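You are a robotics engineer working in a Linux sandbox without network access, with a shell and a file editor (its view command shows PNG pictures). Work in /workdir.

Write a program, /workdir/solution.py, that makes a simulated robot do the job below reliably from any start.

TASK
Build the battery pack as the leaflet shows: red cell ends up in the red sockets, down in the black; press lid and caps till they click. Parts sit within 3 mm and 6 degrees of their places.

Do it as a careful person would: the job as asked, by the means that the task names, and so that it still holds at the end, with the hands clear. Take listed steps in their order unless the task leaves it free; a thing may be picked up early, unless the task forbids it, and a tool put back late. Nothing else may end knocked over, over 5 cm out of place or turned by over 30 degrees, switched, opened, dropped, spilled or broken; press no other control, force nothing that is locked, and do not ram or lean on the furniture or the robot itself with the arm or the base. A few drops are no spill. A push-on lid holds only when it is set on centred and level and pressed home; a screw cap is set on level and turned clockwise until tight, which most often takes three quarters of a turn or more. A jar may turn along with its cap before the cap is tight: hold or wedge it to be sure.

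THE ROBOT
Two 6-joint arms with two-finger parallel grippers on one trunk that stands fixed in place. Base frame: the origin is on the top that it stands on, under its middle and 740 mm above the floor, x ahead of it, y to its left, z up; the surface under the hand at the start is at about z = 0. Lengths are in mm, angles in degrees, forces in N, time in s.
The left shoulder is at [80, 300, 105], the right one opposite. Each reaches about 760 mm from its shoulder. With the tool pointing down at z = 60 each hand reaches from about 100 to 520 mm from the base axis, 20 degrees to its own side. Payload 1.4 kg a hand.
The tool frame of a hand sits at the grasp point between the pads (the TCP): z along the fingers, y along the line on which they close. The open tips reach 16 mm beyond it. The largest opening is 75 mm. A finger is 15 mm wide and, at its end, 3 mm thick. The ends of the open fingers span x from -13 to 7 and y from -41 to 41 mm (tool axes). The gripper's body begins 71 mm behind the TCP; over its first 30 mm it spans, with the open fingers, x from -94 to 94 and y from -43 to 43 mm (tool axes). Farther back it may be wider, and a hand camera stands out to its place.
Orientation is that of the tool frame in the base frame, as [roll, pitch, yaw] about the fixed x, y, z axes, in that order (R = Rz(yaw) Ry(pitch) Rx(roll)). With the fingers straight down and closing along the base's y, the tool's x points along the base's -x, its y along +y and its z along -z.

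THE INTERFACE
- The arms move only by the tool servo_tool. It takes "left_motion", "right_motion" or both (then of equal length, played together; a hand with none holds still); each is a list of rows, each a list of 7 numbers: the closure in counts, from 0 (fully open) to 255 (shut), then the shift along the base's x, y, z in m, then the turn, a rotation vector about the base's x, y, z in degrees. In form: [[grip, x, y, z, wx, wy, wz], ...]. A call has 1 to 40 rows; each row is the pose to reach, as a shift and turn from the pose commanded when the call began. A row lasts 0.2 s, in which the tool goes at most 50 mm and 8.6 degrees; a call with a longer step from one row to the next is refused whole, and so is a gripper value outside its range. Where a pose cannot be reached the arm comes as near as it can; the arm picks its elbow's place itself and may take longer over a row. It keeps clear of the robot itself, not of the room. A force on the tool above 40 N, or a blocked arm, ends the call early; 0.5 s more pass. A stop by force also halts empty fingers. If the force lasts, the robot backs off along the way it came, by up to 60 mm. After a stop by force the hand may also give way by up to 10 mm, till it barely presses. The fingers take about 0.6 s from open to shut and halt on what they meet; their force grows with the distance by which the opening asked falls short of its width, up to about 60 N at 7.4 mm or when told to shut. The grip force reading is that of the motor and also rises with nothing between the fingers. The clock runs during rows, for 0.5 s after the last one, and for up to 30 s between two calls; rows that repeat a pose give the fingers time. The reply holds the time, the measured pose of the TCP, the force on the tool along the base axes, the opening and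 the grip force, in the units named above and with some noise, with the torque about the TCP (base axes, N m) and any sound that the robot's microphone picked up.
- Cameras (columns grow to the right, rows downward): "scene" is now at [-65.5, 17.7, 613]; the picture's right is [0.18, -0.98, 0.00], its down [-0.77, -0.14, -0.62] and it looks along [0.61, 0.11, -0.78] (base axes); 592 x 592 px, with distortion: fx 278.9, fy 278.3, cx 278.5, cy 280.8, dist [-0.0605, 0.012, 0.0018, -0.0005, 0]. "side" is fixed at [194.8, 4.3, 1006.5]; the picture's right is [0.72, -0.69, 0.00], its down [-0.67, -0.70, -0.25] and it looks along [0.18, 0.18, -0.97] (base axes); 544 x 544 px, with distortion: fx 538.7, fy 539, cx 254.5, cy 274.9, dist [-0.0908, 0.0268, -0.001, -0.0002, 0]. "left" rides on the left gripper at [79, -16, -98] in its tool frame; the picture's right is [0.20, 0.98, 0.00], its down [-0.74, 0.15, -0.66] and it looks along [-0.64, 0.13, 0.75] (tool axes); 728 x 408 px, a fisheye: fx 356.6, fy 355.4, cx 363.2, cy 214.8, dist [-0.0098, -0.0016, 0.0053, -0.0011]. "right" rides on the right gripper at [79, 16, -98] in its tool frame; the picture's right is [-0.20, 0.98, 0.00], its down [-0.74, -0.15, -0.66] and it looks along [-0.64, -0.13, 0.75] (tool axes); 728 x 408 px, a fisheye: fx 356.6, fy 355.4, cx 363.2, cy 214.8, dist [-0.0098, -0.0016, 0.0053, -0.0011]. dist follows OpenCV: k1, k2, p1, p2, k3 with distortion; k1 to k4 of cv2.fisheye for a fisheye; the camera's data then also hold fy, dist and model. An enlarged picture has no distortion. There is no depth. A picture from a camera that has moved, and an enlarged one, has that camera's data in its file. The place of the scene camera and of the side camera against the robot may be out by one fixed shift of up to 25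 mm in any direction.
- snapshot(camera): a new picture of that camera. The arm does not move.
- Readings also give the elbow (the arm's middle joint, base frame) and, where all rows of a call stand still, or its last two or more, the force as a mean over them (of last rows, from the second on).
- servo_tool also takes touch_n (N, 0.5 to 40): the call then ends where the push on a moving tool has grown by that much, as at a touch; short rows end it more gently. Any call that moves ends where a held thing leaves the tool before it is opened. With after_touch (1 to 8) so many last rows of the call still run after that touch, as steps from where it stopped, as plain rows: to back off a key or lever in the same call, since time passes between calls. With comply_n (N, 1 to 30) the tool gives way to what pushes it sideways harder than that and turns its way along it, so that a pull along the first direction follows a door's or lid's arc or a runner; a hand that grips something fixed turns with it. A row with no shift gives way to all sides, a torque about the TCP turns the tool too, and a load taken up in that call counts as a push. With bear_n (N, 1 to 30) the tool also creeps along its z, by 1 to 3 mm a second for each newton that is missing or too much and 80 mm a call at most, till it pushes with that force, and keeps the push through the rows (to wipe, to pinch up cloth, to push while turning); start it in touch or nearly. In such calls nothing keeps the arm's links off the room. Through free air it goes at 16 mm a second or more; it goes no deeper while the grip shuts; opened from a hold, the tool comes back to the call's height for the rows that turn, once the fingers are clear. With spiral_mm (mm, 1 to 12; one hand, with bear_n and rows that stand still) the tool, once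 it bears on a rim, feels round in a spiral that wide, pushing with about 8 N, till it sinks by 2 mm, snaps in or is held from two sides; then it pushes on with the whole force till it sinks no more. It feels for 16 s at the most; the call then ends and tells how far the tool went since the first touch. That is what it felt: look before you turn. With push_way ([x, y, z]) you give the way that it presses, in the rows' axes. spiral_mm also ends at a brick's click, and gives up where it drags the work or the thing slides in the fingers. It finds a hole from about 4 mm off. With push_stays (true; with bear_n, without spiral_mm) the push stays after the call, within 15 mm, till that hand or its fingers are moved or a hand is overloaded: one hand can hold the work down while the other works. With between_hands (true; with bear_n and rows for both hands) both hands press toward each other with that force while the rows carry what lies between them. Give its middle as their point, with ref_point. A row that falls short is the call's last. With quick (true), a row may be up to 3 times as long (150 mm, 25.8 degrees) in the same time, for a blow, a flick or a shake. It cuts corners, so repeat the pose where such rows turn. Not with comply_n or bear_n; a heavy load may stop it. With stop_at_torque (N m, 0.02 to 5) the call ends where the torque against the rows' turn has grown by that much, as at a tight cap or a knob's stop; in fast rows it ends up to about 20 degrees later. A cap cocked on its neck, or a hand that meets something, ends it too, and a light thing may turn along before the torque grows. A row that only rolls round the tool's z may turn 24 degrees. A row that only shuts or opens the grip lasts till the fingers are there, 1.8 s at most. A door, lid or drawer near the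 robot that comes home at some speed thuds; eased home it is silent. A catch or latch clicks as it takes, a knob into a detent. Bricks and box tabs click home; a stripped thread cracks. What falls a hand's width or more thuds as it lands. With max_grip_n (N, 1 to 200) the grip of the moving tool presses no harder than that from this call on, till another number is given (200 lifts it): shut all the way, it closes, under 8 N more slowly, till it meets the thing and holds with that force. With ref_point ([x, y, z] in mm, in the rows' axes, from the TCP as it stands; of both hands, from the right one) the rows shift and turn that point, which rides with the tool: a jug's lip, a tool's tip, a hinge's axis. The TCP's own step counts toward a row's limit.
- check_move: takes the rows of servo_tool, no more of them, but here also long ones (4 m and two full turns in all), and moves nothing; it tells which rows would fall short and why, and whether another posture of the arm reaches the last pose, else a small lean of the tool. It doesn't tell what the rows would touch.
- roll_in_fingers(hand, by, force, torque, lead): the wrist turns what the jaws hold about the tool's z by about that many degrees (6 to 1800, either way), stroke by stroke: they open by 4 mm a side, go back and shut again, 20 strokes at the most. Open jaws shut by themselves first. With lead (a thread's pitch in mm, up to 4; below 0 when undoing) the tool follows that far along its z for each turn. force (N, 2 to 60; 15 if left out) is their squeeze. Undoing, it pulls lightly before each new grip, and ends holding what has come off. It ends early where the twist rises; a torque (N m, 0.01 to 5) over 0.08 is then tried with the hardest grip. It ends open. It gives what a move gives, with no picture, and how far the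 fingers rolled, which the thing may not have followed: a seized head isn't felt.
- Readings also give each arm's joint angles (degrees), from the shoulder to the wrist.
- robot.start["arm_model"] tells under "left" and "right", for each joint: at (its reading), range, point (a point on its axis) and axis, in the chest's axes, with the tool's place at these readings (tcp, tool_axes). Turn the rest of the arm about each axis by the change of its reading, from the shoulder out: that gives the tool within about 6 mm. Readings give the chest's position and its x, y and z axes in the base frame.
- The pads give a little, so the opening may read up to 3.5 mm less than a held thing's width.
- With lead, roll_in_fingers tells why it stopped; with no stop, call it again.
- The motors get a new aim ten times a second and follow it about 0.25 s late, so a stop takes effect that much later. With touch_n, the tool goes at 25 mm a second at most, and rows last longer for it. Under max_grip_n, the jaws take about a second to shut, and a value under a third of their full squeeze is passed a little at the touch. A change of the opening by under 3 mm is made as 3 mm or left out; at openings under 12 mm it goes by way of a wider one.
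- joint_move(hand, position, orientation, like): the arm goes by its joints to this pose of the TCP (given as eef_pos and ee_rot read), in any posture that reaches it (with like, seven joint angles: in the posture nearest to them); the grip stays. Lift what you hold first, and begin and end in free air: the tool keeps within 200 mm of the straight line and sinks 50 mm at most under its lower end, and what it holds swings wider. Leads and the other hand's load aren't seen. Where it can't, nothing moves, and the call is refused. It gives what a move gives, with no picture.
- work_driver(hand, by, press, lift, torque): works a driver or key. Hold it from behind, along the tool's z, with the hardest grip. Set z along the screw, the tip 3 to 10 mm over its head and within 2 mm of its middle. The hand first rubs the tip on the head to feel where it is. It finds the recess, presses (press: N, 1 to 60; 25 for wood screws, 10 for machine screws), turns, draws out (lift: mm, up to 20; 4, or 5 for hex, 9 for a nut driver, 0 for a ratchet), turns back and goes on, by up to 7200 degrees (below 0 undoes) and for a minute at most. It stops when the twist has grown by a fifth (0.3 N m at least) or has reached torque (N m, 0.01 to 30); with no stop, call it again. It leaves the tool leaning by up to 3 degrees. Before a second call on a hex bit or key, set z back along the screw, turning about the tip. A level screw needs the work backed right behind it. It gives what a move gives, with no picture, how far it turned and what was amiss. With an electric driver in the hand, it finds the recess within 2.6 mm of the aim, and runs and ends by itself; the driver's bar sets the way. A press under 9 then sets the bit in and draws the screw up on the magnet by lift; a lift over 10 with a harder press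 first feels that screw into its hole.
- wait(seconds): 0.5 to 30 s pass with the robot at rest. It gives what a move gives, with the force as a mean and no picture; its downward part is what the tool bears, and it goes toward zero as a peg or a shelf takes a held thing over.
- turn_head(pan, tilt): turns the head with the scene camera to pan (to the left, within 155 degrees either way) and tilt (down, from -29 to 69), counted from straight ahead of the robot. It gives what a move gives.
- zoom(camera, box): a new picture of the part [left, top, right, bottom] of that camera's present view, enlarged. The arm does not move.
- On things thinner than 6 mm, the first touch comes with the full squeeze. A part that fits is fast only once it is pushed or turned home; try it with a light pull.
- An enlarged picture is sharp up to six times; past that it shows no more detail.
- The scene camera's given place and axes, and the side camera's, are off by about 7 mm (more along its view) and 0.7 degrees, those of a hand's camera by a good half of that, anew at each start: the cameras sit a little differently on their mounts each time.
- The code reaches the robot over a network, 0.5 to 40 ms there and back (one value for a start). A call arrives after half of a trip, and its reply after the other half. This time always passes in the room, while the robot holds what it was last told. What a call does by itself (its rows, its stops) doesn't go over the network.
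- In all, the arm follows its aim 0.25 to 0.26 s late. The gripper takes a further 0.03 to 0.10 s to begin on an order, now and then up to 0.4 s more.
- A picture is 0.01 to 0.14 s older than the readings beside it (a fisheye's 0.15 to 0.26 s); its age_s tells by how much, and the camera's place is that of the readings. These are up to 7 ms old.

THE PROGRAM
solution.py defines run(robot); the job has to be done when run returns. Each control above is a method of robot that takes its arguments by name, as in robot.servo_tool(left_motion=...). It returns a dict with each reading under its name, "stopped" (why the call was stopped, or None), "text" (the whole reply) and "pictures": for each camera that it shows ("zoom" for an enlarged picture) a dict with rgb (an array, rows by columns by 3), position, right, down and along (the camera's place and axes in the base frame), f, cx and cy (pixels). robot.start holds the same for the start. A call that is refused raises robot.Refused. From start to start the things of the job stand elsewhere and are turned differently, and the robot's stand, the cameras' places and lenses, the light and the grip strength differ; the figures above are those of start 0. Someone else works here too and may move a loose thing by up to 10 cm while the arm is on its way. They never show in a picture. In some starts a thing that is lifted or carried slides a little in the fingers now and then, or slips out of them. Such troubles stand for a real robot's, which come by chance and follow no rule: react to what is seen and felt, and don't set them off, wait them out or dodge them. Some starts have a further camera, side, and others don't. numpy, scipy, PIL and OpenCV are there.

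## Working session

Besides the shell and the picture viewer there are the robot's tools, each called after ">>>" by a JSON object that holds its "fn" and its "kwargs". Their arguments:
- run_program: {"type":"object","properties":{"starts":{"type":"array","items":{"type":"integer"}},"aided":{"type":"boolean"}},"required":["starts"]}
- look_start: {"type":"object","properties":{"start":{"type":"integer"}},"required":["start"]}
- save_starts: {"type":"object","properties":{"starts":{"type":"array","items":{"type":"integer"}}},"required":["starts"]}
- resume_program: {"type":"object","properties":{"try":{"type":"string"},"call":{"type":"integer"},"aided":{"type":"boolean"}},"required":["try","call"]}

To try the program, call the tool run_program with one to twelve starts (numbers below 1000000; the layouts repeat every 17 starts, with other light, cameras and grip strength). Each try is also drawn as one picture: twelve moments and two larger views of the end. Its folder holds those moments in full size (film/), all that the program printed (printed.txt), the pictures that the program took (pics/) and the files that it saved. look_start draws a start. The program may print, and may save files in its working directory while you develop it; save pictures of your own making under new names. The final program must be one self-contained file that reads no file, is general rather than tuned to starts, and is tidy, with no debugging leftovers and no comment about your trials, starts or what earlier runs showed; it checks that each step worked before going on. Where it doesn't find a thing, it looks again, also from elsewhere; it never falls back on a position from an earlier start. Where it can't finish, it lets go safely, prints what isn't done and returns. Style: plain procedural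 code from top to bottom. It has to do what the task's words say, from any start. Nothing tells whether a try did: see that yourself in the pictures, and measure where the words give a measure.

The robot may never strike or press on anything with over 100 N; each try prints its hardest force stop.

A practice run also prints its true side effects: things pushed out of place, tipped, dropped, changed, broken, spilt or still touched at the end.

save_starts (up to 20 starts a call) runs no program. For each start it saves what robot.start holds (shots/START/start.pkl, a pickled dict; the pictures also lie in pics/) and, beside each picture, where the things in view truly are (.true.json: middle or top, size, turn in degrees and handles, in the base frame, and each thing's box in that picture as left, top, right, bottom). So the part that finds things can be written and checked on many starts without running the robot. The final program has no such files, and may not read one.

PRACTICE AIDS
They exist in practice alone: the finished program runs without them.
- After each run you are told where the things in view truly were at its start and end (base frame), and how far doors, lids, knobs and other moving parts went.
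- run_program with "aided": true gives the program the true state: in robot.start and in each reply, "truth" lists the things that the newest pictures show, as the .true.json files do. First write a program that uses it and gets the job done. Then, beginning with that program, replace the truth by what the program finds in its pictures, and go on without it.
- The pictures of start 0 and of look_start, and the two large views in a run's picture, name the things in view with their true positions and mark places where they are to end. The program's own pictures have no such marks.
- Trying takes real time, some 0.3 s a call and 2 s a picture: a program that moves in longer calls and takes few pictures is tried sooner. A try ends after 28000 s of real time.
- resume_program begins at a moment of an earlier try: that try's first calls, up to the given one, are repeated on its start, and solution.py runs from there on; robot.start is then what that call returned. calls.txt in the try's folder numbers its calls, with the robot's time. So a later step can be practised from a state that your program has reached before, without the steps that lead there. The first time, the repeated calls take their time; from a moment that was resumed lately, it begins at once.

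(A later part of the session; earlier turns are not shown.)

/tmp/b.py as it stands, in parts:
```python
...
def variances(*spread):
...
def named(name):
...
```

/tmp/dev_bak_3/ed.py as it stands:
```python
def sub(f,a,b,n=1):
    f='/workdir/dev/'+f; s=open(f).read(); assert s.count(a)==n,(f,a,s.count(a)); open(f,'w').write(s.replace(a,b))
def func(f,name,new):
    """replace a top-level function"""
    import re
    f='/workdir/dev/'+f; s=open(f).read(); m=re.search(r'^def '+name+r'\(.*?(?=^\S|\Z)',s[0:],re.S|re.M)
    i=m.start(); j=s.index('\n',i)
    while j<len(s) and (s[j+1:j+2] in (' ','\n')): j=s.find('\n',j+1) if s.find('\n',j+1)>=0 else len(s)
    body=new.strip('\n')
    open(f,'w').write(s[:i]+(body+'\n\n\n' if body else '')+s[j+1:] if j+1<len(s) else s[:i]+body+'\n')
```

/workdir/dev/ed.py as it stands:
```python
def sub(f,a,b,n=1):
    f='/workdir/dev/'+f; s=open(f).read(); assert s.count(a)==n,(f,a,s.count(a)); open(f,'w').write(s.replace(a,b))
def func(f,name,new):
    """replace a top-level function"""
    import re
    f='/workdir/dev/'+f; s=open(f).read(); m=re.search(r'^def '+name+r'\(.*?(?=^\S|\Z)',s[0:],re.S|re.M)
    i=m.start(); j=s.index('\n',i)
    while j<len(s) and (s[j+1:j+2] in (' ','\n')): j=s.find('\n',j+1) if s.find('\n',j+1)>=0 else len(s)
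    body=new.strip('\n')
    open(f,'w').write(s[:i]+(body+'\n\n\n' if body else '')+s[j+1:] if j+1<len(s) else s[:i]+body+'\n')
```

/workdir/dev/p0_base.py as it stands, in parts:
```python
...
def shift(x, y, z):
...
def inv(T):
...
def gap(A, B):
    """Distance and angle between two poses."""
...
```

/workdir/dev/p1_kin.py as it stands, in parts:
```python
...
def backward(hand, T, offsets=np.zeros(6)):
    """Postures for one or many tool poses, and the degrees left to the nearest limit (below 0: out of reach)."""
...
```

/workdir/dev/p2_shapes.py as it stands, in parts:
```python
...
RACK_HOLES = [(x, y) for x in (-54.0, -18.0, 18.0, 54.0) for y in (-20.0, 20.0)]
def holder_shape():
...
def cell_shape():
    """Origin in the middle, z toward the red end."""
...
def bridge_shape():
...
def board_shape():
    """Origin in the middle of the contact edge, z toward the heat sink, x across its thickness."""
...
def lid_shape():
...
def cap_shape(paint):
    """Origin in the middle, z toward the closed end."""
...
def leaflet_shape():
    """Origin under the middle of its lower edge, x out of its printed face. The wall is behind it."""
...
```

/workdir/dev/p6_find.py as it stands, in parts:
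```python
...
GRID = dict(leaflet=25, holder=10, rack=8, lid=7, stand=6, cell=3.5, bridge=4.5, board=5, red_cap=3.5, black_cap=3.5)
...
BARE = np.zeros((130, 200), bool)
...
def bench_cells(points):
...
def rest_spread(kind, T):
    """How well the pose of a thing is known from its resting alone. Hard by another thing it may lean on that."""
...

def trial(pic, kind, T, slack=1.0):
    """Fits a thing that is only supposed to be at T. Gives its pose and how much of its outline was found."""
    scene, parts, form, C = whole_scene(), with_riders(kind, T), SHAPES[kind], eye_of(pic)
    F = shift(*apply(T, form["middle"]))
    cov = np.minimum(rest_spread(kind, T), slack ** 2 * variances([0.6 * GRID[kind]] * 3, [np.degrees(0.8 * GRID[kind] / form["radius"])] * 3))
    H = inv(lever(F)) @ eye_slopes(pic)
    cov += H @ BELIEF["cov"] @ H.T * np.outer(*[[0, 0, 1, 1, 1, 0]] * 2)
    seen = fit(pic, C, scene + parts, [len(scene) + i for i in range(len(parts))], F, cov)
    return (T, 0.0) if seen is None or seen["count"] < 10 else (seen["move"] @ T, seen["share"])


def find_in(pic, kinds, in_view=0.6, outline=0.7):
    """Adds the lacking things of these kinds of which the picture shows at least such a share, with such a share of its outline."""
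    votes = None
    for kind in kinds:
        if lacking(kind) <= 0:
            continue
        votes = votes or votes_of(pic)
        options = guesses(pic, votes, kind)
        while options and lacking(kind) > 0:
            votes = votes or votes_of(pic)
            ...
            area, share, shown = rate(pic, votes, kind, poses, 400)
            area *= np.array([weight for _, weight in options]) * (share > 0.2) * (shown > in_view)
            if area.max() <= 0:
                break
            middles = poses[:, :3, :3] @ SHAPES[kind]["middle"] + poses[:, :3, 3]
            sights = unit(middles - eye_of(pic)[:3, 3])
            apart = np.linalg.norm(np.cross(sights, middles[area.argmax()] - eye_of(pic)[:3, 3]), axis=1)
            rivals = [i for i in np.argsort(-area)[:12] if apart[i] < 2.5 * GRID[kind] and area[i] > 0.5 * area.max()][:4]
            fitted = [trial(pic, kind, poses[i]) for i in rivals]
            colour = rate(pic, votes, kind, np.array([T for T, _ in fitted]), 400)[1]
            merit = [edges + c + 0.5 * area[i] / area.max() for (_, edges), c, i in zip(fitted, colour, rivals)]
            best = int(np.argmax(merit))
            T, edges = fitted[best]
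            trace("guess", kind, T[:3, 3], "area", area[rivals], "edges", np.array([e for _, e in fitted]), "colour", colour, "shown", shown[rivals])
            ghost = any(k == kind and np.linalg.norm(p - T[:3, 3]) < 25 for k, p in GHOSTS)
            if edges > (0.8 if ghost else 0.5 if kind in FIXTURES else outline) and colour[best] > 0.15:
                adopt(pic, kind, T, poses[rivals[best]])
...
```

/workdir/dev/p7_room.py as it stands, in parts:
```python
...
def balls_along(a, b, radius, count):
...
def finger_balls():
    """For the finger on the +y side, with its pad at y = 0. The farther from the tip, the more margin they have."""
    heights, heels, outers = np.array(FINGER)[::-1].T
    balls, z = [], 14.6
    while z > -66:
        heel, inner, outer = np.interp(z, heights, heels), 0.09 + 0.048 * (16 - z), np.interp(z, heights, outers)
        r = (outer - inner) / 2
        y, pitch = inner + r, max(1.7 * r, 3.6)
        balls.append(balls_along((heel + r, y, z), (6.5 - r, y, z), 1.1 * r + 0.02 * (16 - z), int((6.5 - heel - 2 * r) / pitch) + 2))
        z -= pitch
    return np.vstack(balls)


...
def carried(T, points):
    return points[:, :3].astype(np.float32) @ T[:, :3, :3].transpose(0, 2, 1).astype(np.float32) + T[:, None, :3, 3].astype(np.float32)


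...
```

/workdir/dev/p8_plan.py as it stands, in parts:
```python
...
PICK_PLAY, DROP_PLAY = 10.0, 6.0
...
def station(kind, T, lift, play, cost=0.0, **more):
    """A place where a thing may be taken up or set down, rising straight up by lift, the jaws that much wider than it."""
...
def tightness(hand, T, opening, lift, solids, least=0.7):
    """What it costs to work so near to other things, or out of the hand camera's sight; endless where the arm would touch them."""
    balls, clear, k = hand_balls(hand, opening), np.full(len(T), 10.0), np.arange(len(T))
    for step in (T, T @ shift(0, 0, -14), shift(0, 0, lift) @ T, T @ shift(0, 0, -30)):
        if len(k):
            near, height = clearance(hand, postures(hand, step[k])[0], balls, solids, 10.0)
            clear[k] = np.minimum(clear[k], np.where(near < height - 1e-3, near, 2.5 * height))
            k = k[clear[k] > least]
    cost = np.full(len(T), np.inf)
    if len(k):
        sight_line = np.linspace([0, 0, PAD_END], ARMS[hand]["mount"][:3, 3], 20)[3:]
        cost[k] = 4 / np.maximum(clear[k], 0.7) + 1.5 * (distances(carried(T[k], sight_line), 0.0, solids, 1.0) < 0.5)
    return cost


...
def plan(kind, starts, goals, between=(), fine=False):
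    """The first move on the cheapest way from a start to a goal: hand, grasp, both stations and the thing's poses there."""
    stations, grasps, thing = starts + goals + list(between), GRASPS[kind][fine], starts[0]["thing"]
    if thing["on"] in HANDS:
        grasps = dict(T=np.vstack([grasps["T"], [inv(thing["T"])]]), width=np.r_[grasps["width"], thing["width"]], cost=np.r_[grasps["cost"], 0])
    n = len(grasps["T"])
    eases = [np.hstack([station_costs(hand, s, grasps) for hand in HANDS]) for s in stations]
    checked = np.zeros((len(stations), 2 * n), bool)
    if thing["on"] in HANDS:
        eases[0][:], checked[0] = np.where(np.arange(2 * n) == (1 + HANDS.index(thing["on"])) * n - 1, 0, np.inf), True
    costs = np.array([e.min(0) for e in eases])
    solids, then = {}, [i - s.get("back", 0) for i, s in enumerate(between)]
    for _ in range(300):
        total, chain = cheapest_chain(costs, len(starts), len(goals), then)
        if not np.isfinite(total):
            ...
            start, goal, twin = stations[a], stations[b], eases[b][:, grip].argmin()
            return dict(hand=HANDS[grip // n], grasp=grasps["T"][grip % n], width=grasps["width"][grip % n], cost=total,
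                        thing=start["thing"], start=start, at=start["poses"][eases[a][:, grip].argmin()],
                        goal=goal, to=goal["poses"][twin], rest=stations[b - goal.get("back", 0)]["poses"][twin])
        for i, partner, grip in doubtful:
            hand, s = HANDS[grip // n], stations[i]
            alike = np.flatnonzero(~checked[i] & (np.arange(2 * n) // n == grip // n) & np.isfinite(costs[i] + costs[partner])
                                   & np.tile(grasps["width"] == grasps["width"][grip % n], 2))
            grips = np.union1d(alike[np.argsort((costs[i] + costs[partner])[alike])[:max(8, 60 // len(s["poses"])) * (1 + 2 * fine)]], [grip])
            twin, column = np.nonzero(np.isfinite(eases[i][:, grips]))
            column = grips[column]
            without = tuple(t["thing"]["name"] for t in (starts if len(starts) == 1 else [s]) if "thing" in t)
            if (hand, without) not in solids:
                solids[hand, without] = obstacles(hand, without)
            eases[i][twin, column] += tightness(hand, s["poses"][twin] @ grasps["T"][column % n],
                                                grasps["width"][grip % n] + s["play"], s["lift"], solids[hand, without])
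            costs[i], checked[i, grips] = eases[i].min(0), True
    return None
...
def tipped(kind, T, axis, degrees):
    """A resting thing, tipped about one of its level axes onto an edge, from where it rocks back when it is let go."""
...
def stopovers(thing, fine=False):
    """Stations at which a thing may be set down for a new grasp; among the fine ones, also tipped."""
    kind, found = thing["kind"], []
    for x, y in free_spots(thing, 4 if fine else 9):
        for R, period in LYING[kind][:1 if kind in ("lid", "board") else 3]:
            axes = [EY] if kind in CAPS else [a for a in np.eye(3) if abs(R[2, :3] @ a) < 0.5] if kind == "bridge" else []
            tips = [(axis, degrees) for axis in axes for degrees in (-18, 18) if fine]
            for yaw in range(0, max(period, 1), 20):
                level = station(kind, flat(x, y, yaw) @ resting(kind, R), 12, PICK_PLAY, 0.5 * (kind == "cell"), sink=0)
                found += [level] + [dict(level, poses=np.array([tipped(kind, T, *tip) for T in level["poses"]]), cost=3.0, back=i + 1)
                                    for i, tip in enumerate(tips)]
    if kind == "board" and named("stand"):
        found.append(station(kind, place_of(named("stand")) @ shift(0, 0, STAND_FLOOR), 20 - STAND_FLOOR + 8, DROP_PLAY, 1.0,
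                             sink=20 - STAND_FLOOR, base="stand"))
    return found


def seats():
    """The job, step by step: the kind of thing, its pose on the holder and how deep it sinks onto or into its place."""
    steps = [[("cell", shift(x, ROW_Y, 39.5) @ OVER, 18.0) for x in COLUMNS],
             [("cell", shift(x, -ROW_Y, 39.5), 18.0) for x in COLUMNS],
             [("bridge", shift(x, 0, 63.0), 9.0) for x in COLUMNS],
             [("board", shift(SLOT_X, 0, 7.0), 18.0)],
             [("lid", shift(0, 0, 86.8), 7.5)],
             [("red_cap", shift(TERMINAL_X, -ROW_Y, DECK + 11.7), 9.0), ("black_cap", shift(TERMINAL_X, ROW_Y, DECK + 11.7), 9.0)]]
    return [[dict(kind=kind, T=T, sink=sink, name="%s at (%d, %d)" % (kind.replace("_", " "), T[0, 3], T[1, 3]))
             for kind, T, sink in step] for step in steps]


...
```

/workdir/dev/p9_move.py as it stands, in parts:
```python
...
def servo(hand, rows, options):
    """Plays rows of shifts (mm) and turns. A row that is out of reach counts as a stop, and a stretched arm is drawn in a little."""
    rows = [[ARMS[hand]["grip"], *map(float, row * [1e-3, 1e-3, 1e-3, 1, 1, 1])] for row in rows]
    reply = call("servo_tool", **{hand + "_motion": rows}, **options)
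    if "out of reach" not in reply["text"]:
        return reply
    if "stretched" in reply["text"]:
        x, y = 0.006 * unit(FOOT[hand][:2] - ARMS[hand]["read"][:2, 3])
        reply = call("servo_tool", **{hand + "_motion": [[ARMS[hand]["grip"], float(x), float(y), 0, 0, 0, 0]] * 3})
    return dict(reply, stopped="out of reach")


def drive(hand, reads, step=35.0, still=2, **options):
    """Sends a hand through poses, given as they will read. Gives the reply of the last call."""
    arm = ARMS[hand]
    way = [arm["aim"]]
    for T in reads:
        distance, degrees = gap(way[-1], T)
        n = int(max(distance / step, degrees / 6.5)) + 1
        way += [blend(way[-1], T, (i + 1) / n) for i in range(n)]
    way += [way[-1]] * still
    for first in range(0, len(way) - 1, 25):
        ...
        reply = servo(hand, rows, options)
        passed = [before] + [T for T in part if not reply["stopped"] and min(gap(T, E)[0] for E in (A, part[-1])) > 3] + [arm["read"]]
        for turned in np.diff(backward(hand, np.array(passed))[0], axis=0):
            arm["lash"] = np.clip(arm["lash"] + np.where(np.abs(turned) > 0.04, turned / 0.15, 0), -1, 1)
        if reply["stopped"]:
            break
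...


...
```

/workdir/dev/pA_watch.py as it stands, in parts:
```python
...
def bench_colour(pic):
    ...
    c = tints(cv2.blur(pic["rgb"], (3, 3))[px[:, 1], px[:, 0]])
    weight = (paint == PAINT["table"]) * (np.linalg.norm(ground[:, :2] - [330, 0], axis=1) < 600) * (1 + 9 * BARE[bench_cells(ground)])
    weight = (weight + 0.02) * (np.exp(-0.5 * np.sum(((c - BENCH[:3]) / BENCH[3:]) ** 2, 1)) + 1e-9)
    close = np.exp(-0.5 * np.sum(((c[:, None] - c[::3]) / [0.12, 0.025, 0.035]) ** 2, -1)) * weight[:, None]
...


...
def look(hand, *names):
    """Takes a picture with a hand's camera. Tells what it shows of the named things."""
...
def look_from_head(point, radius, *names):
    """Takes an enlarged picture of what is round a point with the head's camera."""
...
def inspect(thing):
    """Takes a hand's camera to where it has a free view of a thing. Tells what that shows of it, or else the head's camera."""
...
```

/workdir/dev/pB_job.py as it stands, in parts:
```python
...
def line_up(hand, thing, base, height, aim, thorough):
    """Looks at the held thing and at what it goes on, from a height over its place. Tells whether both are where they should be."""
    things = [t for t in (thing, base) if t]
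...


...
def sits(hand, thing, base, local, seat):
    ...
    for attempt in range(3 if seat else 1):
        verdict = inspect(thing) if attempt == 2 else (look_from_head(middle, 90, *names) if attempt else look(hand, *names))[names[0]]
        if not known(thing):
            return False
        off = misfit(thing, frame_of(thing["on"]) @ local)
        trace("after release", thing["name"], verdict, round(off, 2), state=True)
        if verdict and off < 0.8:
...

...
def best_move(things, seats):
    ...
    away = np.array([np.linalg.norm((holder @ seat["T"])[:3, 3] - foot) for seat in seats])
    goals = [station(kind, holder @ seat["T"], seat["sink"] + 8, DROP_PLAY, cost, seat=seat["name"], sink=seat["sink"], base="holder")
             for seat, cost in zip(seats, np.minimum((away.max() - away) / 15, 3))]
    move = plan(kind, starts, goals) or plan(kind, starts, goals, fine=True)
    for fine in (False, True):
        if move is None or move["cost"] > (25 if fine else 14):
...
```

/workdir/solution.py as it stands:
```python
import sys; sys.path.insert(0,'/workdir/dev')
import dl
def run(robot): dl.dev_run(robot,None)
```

```bash
cd /workdir/dev; export OMP_NUM_THREADS=1; python - <<'E'
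from ed import *
sub('p6_find.py','''    cov = np.minimum(rest_spread(kind, T), slack ** 2 * variances([0.6 * GRID[kind]] * 3, [np.degrees(0.8 * GRID[kind] / form["radius"])] * 3))
''','''    cov = np.minimum(rest_spread(kind, T), variances([0.6 * GRID[kind]] * 3, [np.degrees(0.8 * GRID[kind] / form["radius"])] * 3))
''')
sub('p6_find.py','def trial(pic, kind, T, slack=1.0):','def fit_guess(pic, kind, T):')
sub('p6_find.py','fitted = [trial(pic, kind, poses[i])','fitted = [fit_guess(pic, kind, poses[i])')
sub('p6_find.py','''    """Adds the lacking things of these kinds of which the picture shows at least such a share, with such a share of its outline."""''',
 '''    """Adds the lacking things of these kinds that a picture shows: such a share of each in view, and of its outline found."""''')
sub('p7_room.py','''        balls.append(balls_along((heel + r, y, z), (6.5 - r, y, z), 1.1 * r + 0.02 * (16 - z), int((6.5 - heel - 2 * r) / pitch) + 2))
''','''        count = int((6.5 - heel - 2 * r) / pitch) + 2
        balls.append(balls_along((heel + r, y, z), (6.5 - r, y, z), 1.1 * r + 0.02 * (16 - z), count))
''')
sub('p7_room.py','''    return points[:, :3].astype(np.float32) @ T[:, :3, :3].transpose(0, 2, 1).astype(np.float32) + T[:, None, :3, 3].astype(np.float32)
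''','''    T = T.astype(np.float32)
    return points[:, :3].astype(np.float32) @ T[:, :3, :3].transpose(0, 2, 1) + T[:, None, :3, 3]
''')
sub('p8_plan.py','''    """What it costs to work so near to other things, or out of the hand camera's sight; endless where the arm would touch them."""''',
 '''    """What it costs to work so near to other things, or out of the hand camera's sight; endless where they are touched."""''')
sub('p8_plan.py','''        grasps = dict(T=np.vstack([grasps["T"], [inv(thing["T"])]]), width=np.r_[grasps["width"], thing["width"]], cost=np.r_[grasps["cost"], 0])
''','''        grasps = dict(T=np.vstack([grasps["T"], [inv(thing["T"])]]), width=np.r_[grasps["width"], thing["width"]],
                      cost=np.r_[grasps["cost"], 0])
''')
sub('p8_plan.py','''            grips = np.union1d(alike[np.argsort((costs[i] + costs[partner])[alike])[:max(8, 60 // len(s["poses"])) * (1 + 2 * fine)]], [grip])
''','''            batch = max(8, 60 // len(s["poses"])) * (1 + 2 * fine)
            grips = np.union1d(alike[np.argsort((costs[i] + costs[partner])[alike])[:batch]], [grip])
''')
sub('p8_plan.py','''                found += [level] + [dict(level, poses=np.array([tipped(kind, T, *tip) for T in level["poses"]]), cost=3.0, back=i + 1)
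                                    for i, tip in enumerate(tips)]
''','''                found.append(level)
                found += [dict(level, poses=np.array([tipped(kind, T, *tip) for T in level["poses"]]), cost=3.0, back=i + 1)
                          for i, tip in enumerate(tips)]
''')
sub('p8_plan.py','''             [("red_cap", shift(TERMINAL_X, -ROW_Y, DECK + 11.7), 9.0), ("black_cap", shift(TERMINAL_X, ROW_Y, DECK + 11.7), 9.0)]]
''','''             [(kind, shift(TERMINAL_X, y, DECK + 11.7), 9.0) for kind, y in (("red_cap", -ROW_Y), ("black_cap", ROW_Y))]]
''')
sub('p9_move.py','''    """Plays rows of shifts (mm) and turns. A row that is out of reach counts as a stop, and a stretched arm is drawn in a little."""''',
 '''    """Plays rows of shifts (mm) and turns. A row out of reach counts as a stop, and a stretched arm is drawn in a little."""''')
sub('p9_move.py','''        passed = [before] + [T for T in part if not reply["stopped"] and min(gap(T, E)[0] for E in (A, part[-1])) > 3] + [arm["read"]]
        for turned in np.diff(backward(hand, np.array(passed))[0], axis=0):
''','''        passed = [T for T in part if not reply["stopped"] and min(gap(T, E)[0] for E in (A, part[-1])) > 3]
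        for turned in np.diff(backward(hand, np.array([before] + passed + [arm["read"]]))[0], axis=0):
''')
sub('pA_watch.py','''    weight = (paint == PAINT["table"]) * (np.linalg.norm(ground[:, :2] - [330, 0], axis=1) < 600) * (1 + 9 * BARE[bench_cells(ground)])
''','''    near = np.linalg.norm(ground[:, :2] - [330, 0], axis=1) < 600
    weight = (paint == PAINT["table"]) * near * (1 + 9 * BARE[bench_cells(ground)])
''')
sub('pA_watch.py','''    verdict = inspect(thing)
    thing["sure"] = bool(verdict or thing["clicked"] or (verdict is None and thing["seat"]))
''','''    verdict = inspect(thing)
    if thing["on"] and not named(thing["on"]):  # what it sits on is gone, and has to be found first
        return
    thing["sure"] = bool(verdict or thing["clicked"] or (verdict is None and thing["seat"]))
''')
sub('pB_job.py','''    """Looks at the held thing and at what it goes on, from a height over its place. Tells whether both are where they should be."""''',
 '''    """From a height over its place, looks at the held thing and at what it goes on. Tells whether both are there."""''')
sub('pB_job.py','''        verdict = inspect(thing) if attempt == 2 else (look_from_head(middle, 90, *names) if attempt else look(hand, *names))[names[0]]
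''','''        if attempt == 0:
            verdict = look(hand, *names)[thing["name"]]
        else:
            verdict = look_from_head(middle, 90, *names)[thing["name"]] if attempt == 1 else inspect(thing)
''')
sub('pB_job.py','''    goals = [station(kind, holder @ seat["T"], seat["sink"] + 8, DROP_PLAY, cost, seat=seat["name"], sink=seat["sink"], base="holder")
             for seat, cost in zip(seats, np.minimum((away.max() - away) / 15, 3))]
''','''    goals = [station(kind, holder @ seat["T"], seat["sink"] + 8, DROP_PLAY, cost,
                     seat=seat["name"], sink=seat["sink"], base="holder")
             for seat, cost in zip(seats, np.minimum((away.max() - away) / 15, 3))]
''')
E
grep -n "trial" p*.py; python build.py; sed -n '40,$p' p0_base.py; cat p1_kin.py
```

```text
2537 lines; over 130: 0
def apply(T, points):
    return np.asarray(points, float) @ T[:3, :3].T + T[:3, 3]


def rotvec(R):
    return Rotation.from_matrix(R[..., :3, :3]).as_rotvec(degrees=True)


def twist(v):
    """Pose from a shift (mm) and a rotation vector (degrees)."""
    return pose(Rotation.from_rotvec(v[3:], degrees=True).as_matrix(), v[:3])


def gap(A, B):
    """Distance and angle between two poses."""
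    return np.linalg.norm(A[:3, 3] - B[:3, 3]), np.linalg.norm(rotvec(A[:3, :3] @ B[:3, :3].T))


def angle(a, b):
    return np.degrees(np.arccos(np.clip(np.sum(unit(a) * unit(b), axis=-1), -1, 1)))


def wrap(a, period=360.0):
    return (a + period / 2) % period - period / 2


def blend(A, B, t):
    R = Rotation.from_rotvec(t * rotvec(B[:3, :3] @ A[:3, :3].T), degrees=True).as_matrix() @ A[:3, :3]
    return pose(R, A[:3, 3] + t * (B[:3, 3] - A[:3, 3]))


# ---------------------------------------------------------------- cameras

def camera_pose(pic):
    U, _, Vt = np.linalg.svd(np.c_[pic["right"], pic["down"], pic["along"]])
    return pose(U @ Vt, pic["position"])


def project(pic, P):
    """Pixels of points that are given in the camera's frame."""
    x, y, z = P[..., 0], P[..., 1], P[..., 2]
    k = pic.get("dist")
    if pic.get("model") == "fisheye":
        r = np.maximum(np.hypot(x, y), 1e-9)
        t = np.minimum(np.arctan2(r, z), 1.6)
        t2 = t * t
        s = t * (1 + t2 * (k[0] + t2 * (k[1] + t2 * (k[2] + t2 * k[3])))) / r
        u, v = x * s, y * s
    else:
        z = np.maximum(z, 1e-3)
        u, v = np.clip(x / z, -50, 50), np.clip(y / z, -50, 50)
        if k is not None:
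            r2 = np.minimum(u * u + v * v, 4.0)
            s = 1 + r2 * (k[0] + r2 * (k[1] + r2 * k[4]))
            u, v = (u * s + 2 * k[2] * u * v + k[3] * (r2 + 2 * u * u),
                    v * s + k[2] * (r2 + 2 * v * v) + 2 * k[3] * u * v)
    return np.stack([pic["f"] * u + pic["cx"], pic.get("fy", pic["f"]) * v + pic["cy"]], -1)


def rays(pic, pixels):
    """Unit directions, in the camera's frame, of the given pixels."""
    pixels = np.asarray(pixels, float).reshape(-1, 1, 2)
    K = np.array([[pic["f"], 0, pic["cx"]], [0, pic.get("fy", pic["f"]), pic["cy"]], [0, 0, 1]])
    if pic.get("model") == "fisheye":
        uv = (pixels[:, 0] - K[:2, 2]) / K[[0, 1], [0, 1]]
        d = np.maximum(np.linalg.norm(uv, axis=1), 1e-9)
        t, k = d.copy(), pic["dist"]
        for _ in range(6):
            t2 = t * t
            t = d / (1 + t2 * (k[0] + t2 * (k[1] + t2 * (k[2] + t2 * k[3]))))
        return np.c_[uv * (np.sin(t) / d)[:, None], np.cos(t)]
    uv = cv2.undistortPoints(pixels, K, np.asarray(pic.get("dist", np.zeros(5)), float))[:, 0]
    return unit(np.c_[uv, np.ones(len(uv))])


def on_level(pic, C, pixels, z):
    """Where pixels of a camera at pose C meet the level z."""
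    d = rays(pic, pixels) @ C[:3, :3].T
    return C[:3, 3] + d * ((z - C[2, 3]) / np.minimum(d[:, 2], -1e-3))[:, None]


# ---------------------------------------------------------------- the arms' kinematics
# Joints as used here: swing, shoulder, elbow, wrist pitch, wrist yaw, roll; alike for both arms.

HANDS = ("left", "right")
FOOT = {"left": np.array([60.0, 300.0, 105.0]), "right": np.array([60.0, -300.0, 105.0])}
SIGN = {"left": -1.0, "right": 1.0}
SHOULDER_OUT, UPPER_ARM, FOREARM, FOREARM_UP, WRIST = 20.0, 264.0, 245.0, 60.0, 73.95
TCP_AT = np.array([44.0, 0.0, 166.3])
STRETCH_MARGIN = 5.0
LIMITS = {"left": np.array([[-173, -88, 2, -88, -88, -118], [148, 118, 175, 88, 88, 118]], float),
          "right": np.array([[-148, -88, 2, -88, -88, -118], [173, 118, 175, 88, 88, 118]], float)}


def pose_of(hand, reading):
    return pose(Rotation.from_euler("xyz", reading[hand + "_ee_rot"], degrees=True).as_matrix(),
                reading[hand + "_eef_pos"])


def spin(axis, degrees):
    a = np.radians(degrees)
    R = np.zeros(np.shape(a) + (3, 3))
    i, j = (axis + 1) % 3, (axis + 2) % 3
    R[..., axis, axis] = 1
    R[..., i, i] = R[..., j, j] = np.cos(a)
    R[..., j, i] = np.sin(a)
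    R[..., i, j] = -R[..., j, i]
    return R


def links(hand, q):
    """Frames of upper arm, forearm, wrist and tool, for one or many postures."""
    q = np.asarray(q, float)
    F = np.zeros(q.shape[:-1] + (4, 4, 4))
    F[..., 3, 3] = 1
    R = spin(2, q[..., 0])
    p = FOOT[hand] + R[..., 0] * SHOULDER_OUT
    for i, step in enumerate(([0, 0, UPPER_ARM], [-FOREARM_UP, 0, FOREARM], [0, 0, WRIST])):
        R = R @ spin(1, q[..., i + 1])
        F[..., i, :3, :3], F[..., i, :3, 3] = R, p
        p = p + R @ np.array(step, float)
    R = R @ spin(0, q[..., 4]) @ spin(2, q[..., 5])
    F[..., 3, :3, :3], F[..., 3, :3, 3] = R, p + R @ TCP_AT
    return F


def forward(hand, q):
    return links(hand, q)[..., 3, :, :]


def backward(hand, T, offsets=np.zeros(6)):
    """Postures for one or many tool poses, and the degrees left to the nearest limit (below 0: out of reach)."""
    R = T[..., :3, :3]
    w = T[..., :3, 3] - R @ TCP_AT - FOOT[hand]
    swing = np.degrees(np.arctan2(w[..., 1], w[..., 0]))
    M = spin(2, -swing) @ R
    yaw = np.degrees(np.arcsin(np.clip(-M[..., 1, 2], -1, 1)))
    roll = np.degrees(np.arctan2(M[..., 1, 0], M[..., 1, 1]))
    pitch = np.arctan2(M[..., 0, 2], M[..., 2, 2])
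    x = np.hypot(w[..., 0], w[..., 1]) - SHOULDER_OUT - WRIST * np.sin(pitch)
    z = w[..., 2] - WRIST * np.cos(pitch)
    fore = np.hypot(FOREARM, FOREARM_UP)
    c = (x * x + z * z - UPPER_ARM ** 2 - fore ** 2) / (2 * UPPER_ARM * fore)
    bend = np.arccos(np.clip(c, -1, 1))
    shoulder = np.degrees(np.arctan2(x, z) - np.arctan2(fore * np.sin(bend), UPPER_ARM + fore * np.cos(bend)))
    elbow = np.degrees(bend + np.arctan2(FOREARM_UP, FOREARM))
    q = np.stack([swing, shoulder, elbow, wrap(np.degrees(pitch) - shoulder - elbow), yaw, roll], -1) - offsets
    room = np.minimum(q - LIMITS[hand][0], LIMITS[hand][1] - q).min(-1)
    slack = (UPPER_ARM + fore) * (1 - np.cos(np.maximum(bend - np.radians(max(offsets[2], 0)), 0) / 2))
    room = np.minimum(room, np.where(c > 1, -10 - 100 * (c - 1), (slack - STRETCH_MARGIN) / 2))
    return q, np.minimum(room, (np.hypot(w[..., 0], w[..., 1]) - 30) / 4)
```

```bash
cd /workdir/dev; cat p2_shapes.py
```

```text
# ---------------------------------------------------------------- shapes: lists of painted convex solids

PAINTS = ("table", "grey", "black", "red", "teal", "yellow", "orange", "green", "silver", "gold", "wood",
          "grip", "white", "ink", "any")
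PAINT = {name: i for i, name in enumerate(PAINTS)}


def solid(paint, points, mark=False):
    """A convex solid with its faces and with points along its edges. A mark is a print or a hole, for the eye only."""
    points = np.asarray(points, float)
    hull = ConvexHull(points)
    faces = hull.equations
    edges = []
    for i, corners in enumerate(hull.simplices):
        for k, j in enumerate(hull.neighbors[i]):
            a, b = points[np.delete(corners, k)]
            length = np.linalg.norm(b - a)
            if j > i and faces[i, :3] @ faces[j, :3] < 0.9995 and length > 0.4:
                n = max(1, int(length / 1.2))
                edges += [np.r_[a + (b - a) * (m + 0.5) / n, (b - a) / length, faces[i, :3], faces[j, :3]]
                          for m in range(n)]
    middle = (points.min(0) + points.max(0)) / 2
    faces = faces[np.unique(faces.round(4), axis=0, return_index=True)[1]]
    return dict(paint=PAINT[paint], mark=mark, points=points[hull.vertices], edges=np.array(edges), faces=faces,
                middle=middle, radius=np.linalg.norm(points - middle, axis=1).max())


def circle(x, y, r, n=24):
    a = np.arange(n) * 2 * np.pi / n
    return np.c_[np.cos(a), np.sin(a)] * r * (1 + np.pi ** 2 / 3 / n ** 2) + [x, y]


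def oblong(x, y, length, width, r=0.0):
    a = np.radians([0, 45, 90])
    arc = np.c_[length / 2 - r + r * np.cos(a), width / 2 - r + r * np.sin(a)]
    return np.unique(np.vstack([arc * [i, j] for i in (1, -1) for j in (1, -1)]), axis=0) + [x, y]


def at_height(outline, z):
    return np.c_[outline, np.full(len(outline), float(z))]


def prism(paint, outline, low, high, frame=np.eye(4), mark=False):
    return solid(paint, apply(frame, np.vstack([at_height(outline, low), at_height(outline, high)])), mark)


def mark(paint, outline, z, frame=np.eye(4)):
    s = prism(paint, outline, z - 0.01, z + 0.01, frame, True)
    s["edges"] = s["edges"][(apply(inv(frame), s["edges"][:, :3])[:, 2] - z) * np.sign(z) > 0]
    return s


def lathe(paint, profile, x=0.0, y=0.0):
    return solid(paint, np.vstack([at_height(circle(x, y, r), z) for r, z in profile]))


def box(paint, x, y, z, r=0.0):
    return prism(paint, oblong(np.mean(x), np.mean(y), x[1] - x[0], y[1] - y[0], r), *z)


def rod(paint, a, b, r):
    axis = unit(np.subtract(b, a))
    x = unit(np.cross(axis, [0.3, 0.5, 0.8]))
    return prism(paint, circle(0, 0, r, 12), 0, np.linalg.norm(np.subtract(b, a)), pose(np.c_[x, np.cross(axis, x), axis], a))


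def shape(solids):
    points = np.vstack([s["points"] for s in solids])
    middle = (points.min(0) + points.max(0)) / 2
    return dict(solids=solids, edges=np.vstack([s["edges"] for s in solids]), middle=middle, points=points,
                radius=np.linalg.norm(points - middle, axis=1).max())


DECK, POST_TOP, PEG_X, SLOT_X, TERMINAL_X, ROW_Y = 25.0, 85.6, 82.0, 108.0, -107.0, 18.0
COLUMNS = (-51.0, -17.0, 17.0, 51.0)
RACK_HOLES = [(x, y) for x in (-54.0, -18.0, 18.0, 54.0) for y in (-20.0, 20.0)]


def holder_shape():
    s = [prism("grey", oblong(0, 0, 247.8, 71.8, 3), 3, DECK), mark("black", oblong(SLOT_X, 0, 5, 47.5), DECK + 0.02)]
    for x in COLUMNS:
        s += [mark("red", circle(x, -ROW_Y, 14.5), DECK + 0.02), mark("black", circle(x, -ROW_Y, 10.75), DECK + 0.05),
              mark("black", circle(x, ROW_Y, 14.5), DECK + 0.02)]
    for side, paint in ((-1, "red"), (1, "black")):
        s += [mark(paint, circle(TERMINAL_X, side * ROW_Y, 12.5), DECK + 0.02),
              prism("any", circle(TERMINAL_X, side * ROW_Y, 4, 12), DECK, DECK + 9.6),
              prism("grey", oblong(side * PEG_X, 0, 12, 26, 2), DECK, POST_TOP),
              prism("grey", circle(side * PEG_X, 0, 4, 12), POST_TOP, 93.9)]
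    return shape(s)


def cell_shape():
    """Origin in the middle, z toward the red end."""
    return shape([lathe("teal", [(8.2, -32.5), (9, -31.7), (9, 22.5)]), lathe("red", [(9, 22.5), (9, 31.7), (8.2, 32.5)]),
                  mark("silver", circle(0, 0, 3.2), 32.52), mark("silver", circle(0, 0, 7), -32.52)])


def bridge_shape():
    screws = [prism("any", circle(0, y, 2.7, 8), 12, 13.5, mark=True) for y in (-22, 22)]
    return shape([prism("yellow", oblong(0, 0, 26, 62, 3), 0, 12), prism("yellow", oblong(0, 0, 14, 30, 2), 12, 22)] + screws)


def board_shape():
    """Origin in the middle of the contact edge, z toward the heat sink, x across its thickness."""
    face = pose(np.c_[EY, EZ, EX])
    s = [prism("green", oblong(0, 28, 44, 56, 2), -1.2, 1.2, face)]
    s += [prism("silver", oblong(5.05 * y, 44.5, 1.8, 20.4), -7, 7, face) for y in range(-3, 4)]
    for side in (-1, 1):
        s += [mark("gold", oblong(0, 6.5, 35.2, 9), side * 1.23, face)]
        s += [prism("black", oblong(y, 26.8, 8, 7.4), side * 1.2, side * 2, face, True) for y in (-11, 0, 11)]
    return shape(s)


def lid_shape():
    s = [prism("orange", oblong(0, 0, 186, 40, 5), 0, 10)]
    s += [mark("any", oblong(x, 0, 3.4, 25.6), z) for x in range(-56, 57, 8) for z in (-0.02, 10.02)]
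    s += [mark("black", circle(x, 0, 4.5), z) for x in (-PEG_X, PEG_X) for z in (-0.02, 10.02)]
    return shape(s)


def cap_shape(paint):
    """Origin in the middle, z toward the closed end."""
    return shape([lathe(paint, [(9, -11), (9, 8), (7, 11)]), mark("any", circle(0, 0, 4.5), -11.02)])


def leaflet_shape():
    """Origin under the middle of its lower edge, x out of its printed face. The wall is behind it."""
    face = shift(0, 0, 6) @ turn(EY, -30) @ pose(np.c_[EY, EZ, EX])
    s = [prism("white", oblong(0, 148.5, 420, 297), -3, 1, face),
         solid("any", [[x, y, z] for y in (-150, 150) for x, z in ((-10, 0), (-190, 0), (-125, 200))]),
         mark("black", oblong(100, 48, 181, 54), 1.06, face), mark("orange", oblong(101, 48, 134, 29), 1.09, face),
         mark("any", oblong(101, 48, 100, 46), 1.075, face), mark("any", oblong(-100, 281, 206, 22), 1.03, face)]
    for u, v in ((-150, 212), (-52, 212), (48, 212), (147, 212), (-165, 122), (-52, 124), (70, 120), (-100, 46)):
        s += [mark("any", oblong(u, v + 4, 94, 56, 20), 1.03, face), mark("ink", oblong(u, v - 2, 52, 18), 1.06, face)]
    return shape(s)


SHAPES = dict(leaflet=leaflet_shape(),
    holder=holder_shape(), cell=cell_shape(), bridge=bridge_shape(), board=board_shape(), lid=lid_shape(),
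    red_cap=cap_shape("red"), black_cap=cap_shape("black"),
    stand=shape([prism("wood", oblong(0, 0, 50, 70, 2), 0, 20), mark("black", oblong(0, 0, 3.8, 46.7), 20.02)]),
    rack=shape([prism("wood", oblong(0, 0, 152, 84, 4), 0, 22)] + [mark("any", circle(x, y, 10), 22.02) for x, y in RACK_HOLES]))



def fingers_shape(opening):
    """In the tool frame."""
    s = []
    for side in (-1, 1):
        rings = [[[x, side * (opening / 2 + y), z] for x in (heel, 6.5) for y in (0.09 + 0.048 * (16 - z), outer)]
                 for z, heel, outer in FINGER]
        s += [solid("grip", a + b) for a, b in zip(rings, rings[1:])]
    return shape(s + [box("any", (-96, 8), (-max(opening / 2 + 27, 45), max(opening / 2 + 27, 45)), (-95, -64))])


FINGER = ((16, -6.2, 3.17), (-10.4, -29.7, 7.67), (-53.8, -68.5, 25.4), (-71, -95, 25.4))


def link_shapes(hand):
    """Upper arm, forearm, wrist and the gripper without its fingers."""
    y = 17 * SIGN[hand]
    return [shape([rod("any", (0, -46, 0), (0, 46, 0), 36), box("any", (-28, 28), (-32, 32), (20, 290), 8)]),
            shape([box("any", (-90, 32), (-50, 50), (-32, 70), 8), box("any", (-88, -32), (-32, 32), (60, 220), 8),
                   rod("any", (-60, -45, 245), (-60, 45, 245), 33)]),
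            shape([box("any", (-92, 34), (-32, 32), (20, 106), 8)]),
            shape([rod("any", (-44, 0, -150), (-44, 0, -95), 32), box("any", (-98, -70), (-22, 22), (-126, -95)),
                   box("any", (84, 102), (y - 14, y + 14), (-124, -102)), rod("any", (-18, 0, -126), (85, y, -115), 7)])]


LINKS = {hand: link_shapes(hand) for hand in HANDS}
STANDS = shape([rod("any", (0, 0, 0), (0, 0, 12), 58), box("any", (-32, 32), (-32, 32), (0, 60)),
                rod("any", (0, 0, 30), (-130, 0, 560), 18)]
               + [box("any", (24, 96), (y - 101, y + 101), (0, 20)) for y in (-300, 300)]
               + [rod("any", (60, y, 0), (60, y, 75), 40) for y in (-300, 300)])
```

```bash
cd /workdir/dev; export OMP_NUM_THREADS=1; python - <<'E'
from ed import *
sub('p2_shapes.py','''SHAPES = dict(leaflet=leaflet_shape(),
    holder=holder_shape(), cell=cell_shape(), bridge=bridge_shape(), board=board_shape(), lid=lid_shape(),
    red_cap=cap_shape("red"), black_cap=cap_shape("black"),
''','''SHAPES = dict(
    leaflet=leaflet_shape(), holder=holder_shape(), cell=cell_shape(), bridge=bridge_shape(), board=board_shape(),
    lid=lid_shape(), red_cap=cap_shape("red"), black_cap=cap_shape("black"),
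''')
sub('p2_shapes.py','''FINGER = ((16, -6.2, 3.17), (-10.4, -29.7, 7.67), (-53.8, -68.5, 25.4), (-71, -95, 25.4))


''','')
sub('p2_shapes.py','''for x, y in RACK_HOLES]))



def fingers_shape''','''for x, y in RACK_HOLES]))
FINGER = ((16, -6.2, 3.17), (-10.4, -29.7, 7.67), (-53.8, -68.5, 25.4), (-71, -95, 25.4))  # z, x of the heel, y of the back


def fingers_shape''')
E
python build.py; cp /workdir/solution.py built_033.py; cd /tmp && python -c "
import sys; sys.path.insert(0,'/workdir'); import solution; print('ok')"; grep -n "open(\|import \|#" /workdir/solution.py | cut -c1-150
```

```text
2535 lines; over 130: 0
ok
7:import numpy as np
8:import cv2
9:from scipy.spatial import ConvexHull
10:from scipy.spatial.transform import Rotation
15:# ---------------------------------------------------------------- poses (4 x 4, mm)
77:# ---------------------------------------------------------------- cameras
127:# ---------------------------------------------------------------- the arms' kinematics
128:# Joints as used here: swing, shoulder, elbow, wrist pitch, wrist yaw, roll; alike for both arms.
199:# ---------------------------------------------------------------- shapes: lists of painted convex solids
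341:FINGER = ((16, -6.2, 3.17), (-10.4, -29.7, 7.67), (-53.8, -68.5, 25.4), (-71, -95, 25.4))  # z, x of the heel, y of the back
372:# ---------------------------------------------------------------- fitting shapes to pictures
373:# A scene is a list of (shape, pose in the world). Colours are brightness and two tints, as logarithms
374:# and relative to the bench top.
574:        now = shift(*-sight * (sight @ F[:3, :3] @ v[:3])) @ F @ twist(v)  # what hides what is judged at the believed depth
601:# ---------------------------------------------------------------- what is believed, and how well
602:# One Kalman filter holds the errors of both arms, of the cameras and of the things' poses. An arm's errors are
603:# a twist of its foot, and for each joint an offset, a sag under load and a backlash, and a rest that drifts.
777:# ---------------------------------------------------------------- looking at known things
845:# ---------------------------------------------------------------- finding things anywhere in a picture
1116:# ---------------------------------------------------------------- keeping clear: balls on the arm against solids
1307:# ---------------------------------------------------------------- choosing grasps, and places to change the grasp
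1308:# A hold is: the closing axis, the width, places for the middle of the pads' ends, and a cost.
1537:# ---------------------------------------------------------------- choosing where to press, to look from and to shove
1662:# ---------------------------------------------------------------- moving the arms
1667:GIVE = np.array([0.14, 0.14, 0.14, 3.0, 3.0, 3.0])  # degrees for each N m
1824:# ---------------------------------------------------------------- taking pictures and keeping track of things
1827:SLIPPED = variances(2.5, 0.4, 2.5, 0.8, 4, 0.8)  # along the pads
1934:    dim = held and thing["kind"] == "black_cap"  # hard to tell from the fingers and the holder
1946:    if seen["surprise"] > 60 and loose and thing["kind"] not in FIXTURES:  # it doesn't rest the way it was thought to
2039:    if thing["on"] and not named(thing["on"]):  # what it sits on is gone, and has to be found first
2144:# ---------------------------------------------------------------- taking up, setting down, pressing and shoving
2400:# ---------------------------------------------------------------- the job
```

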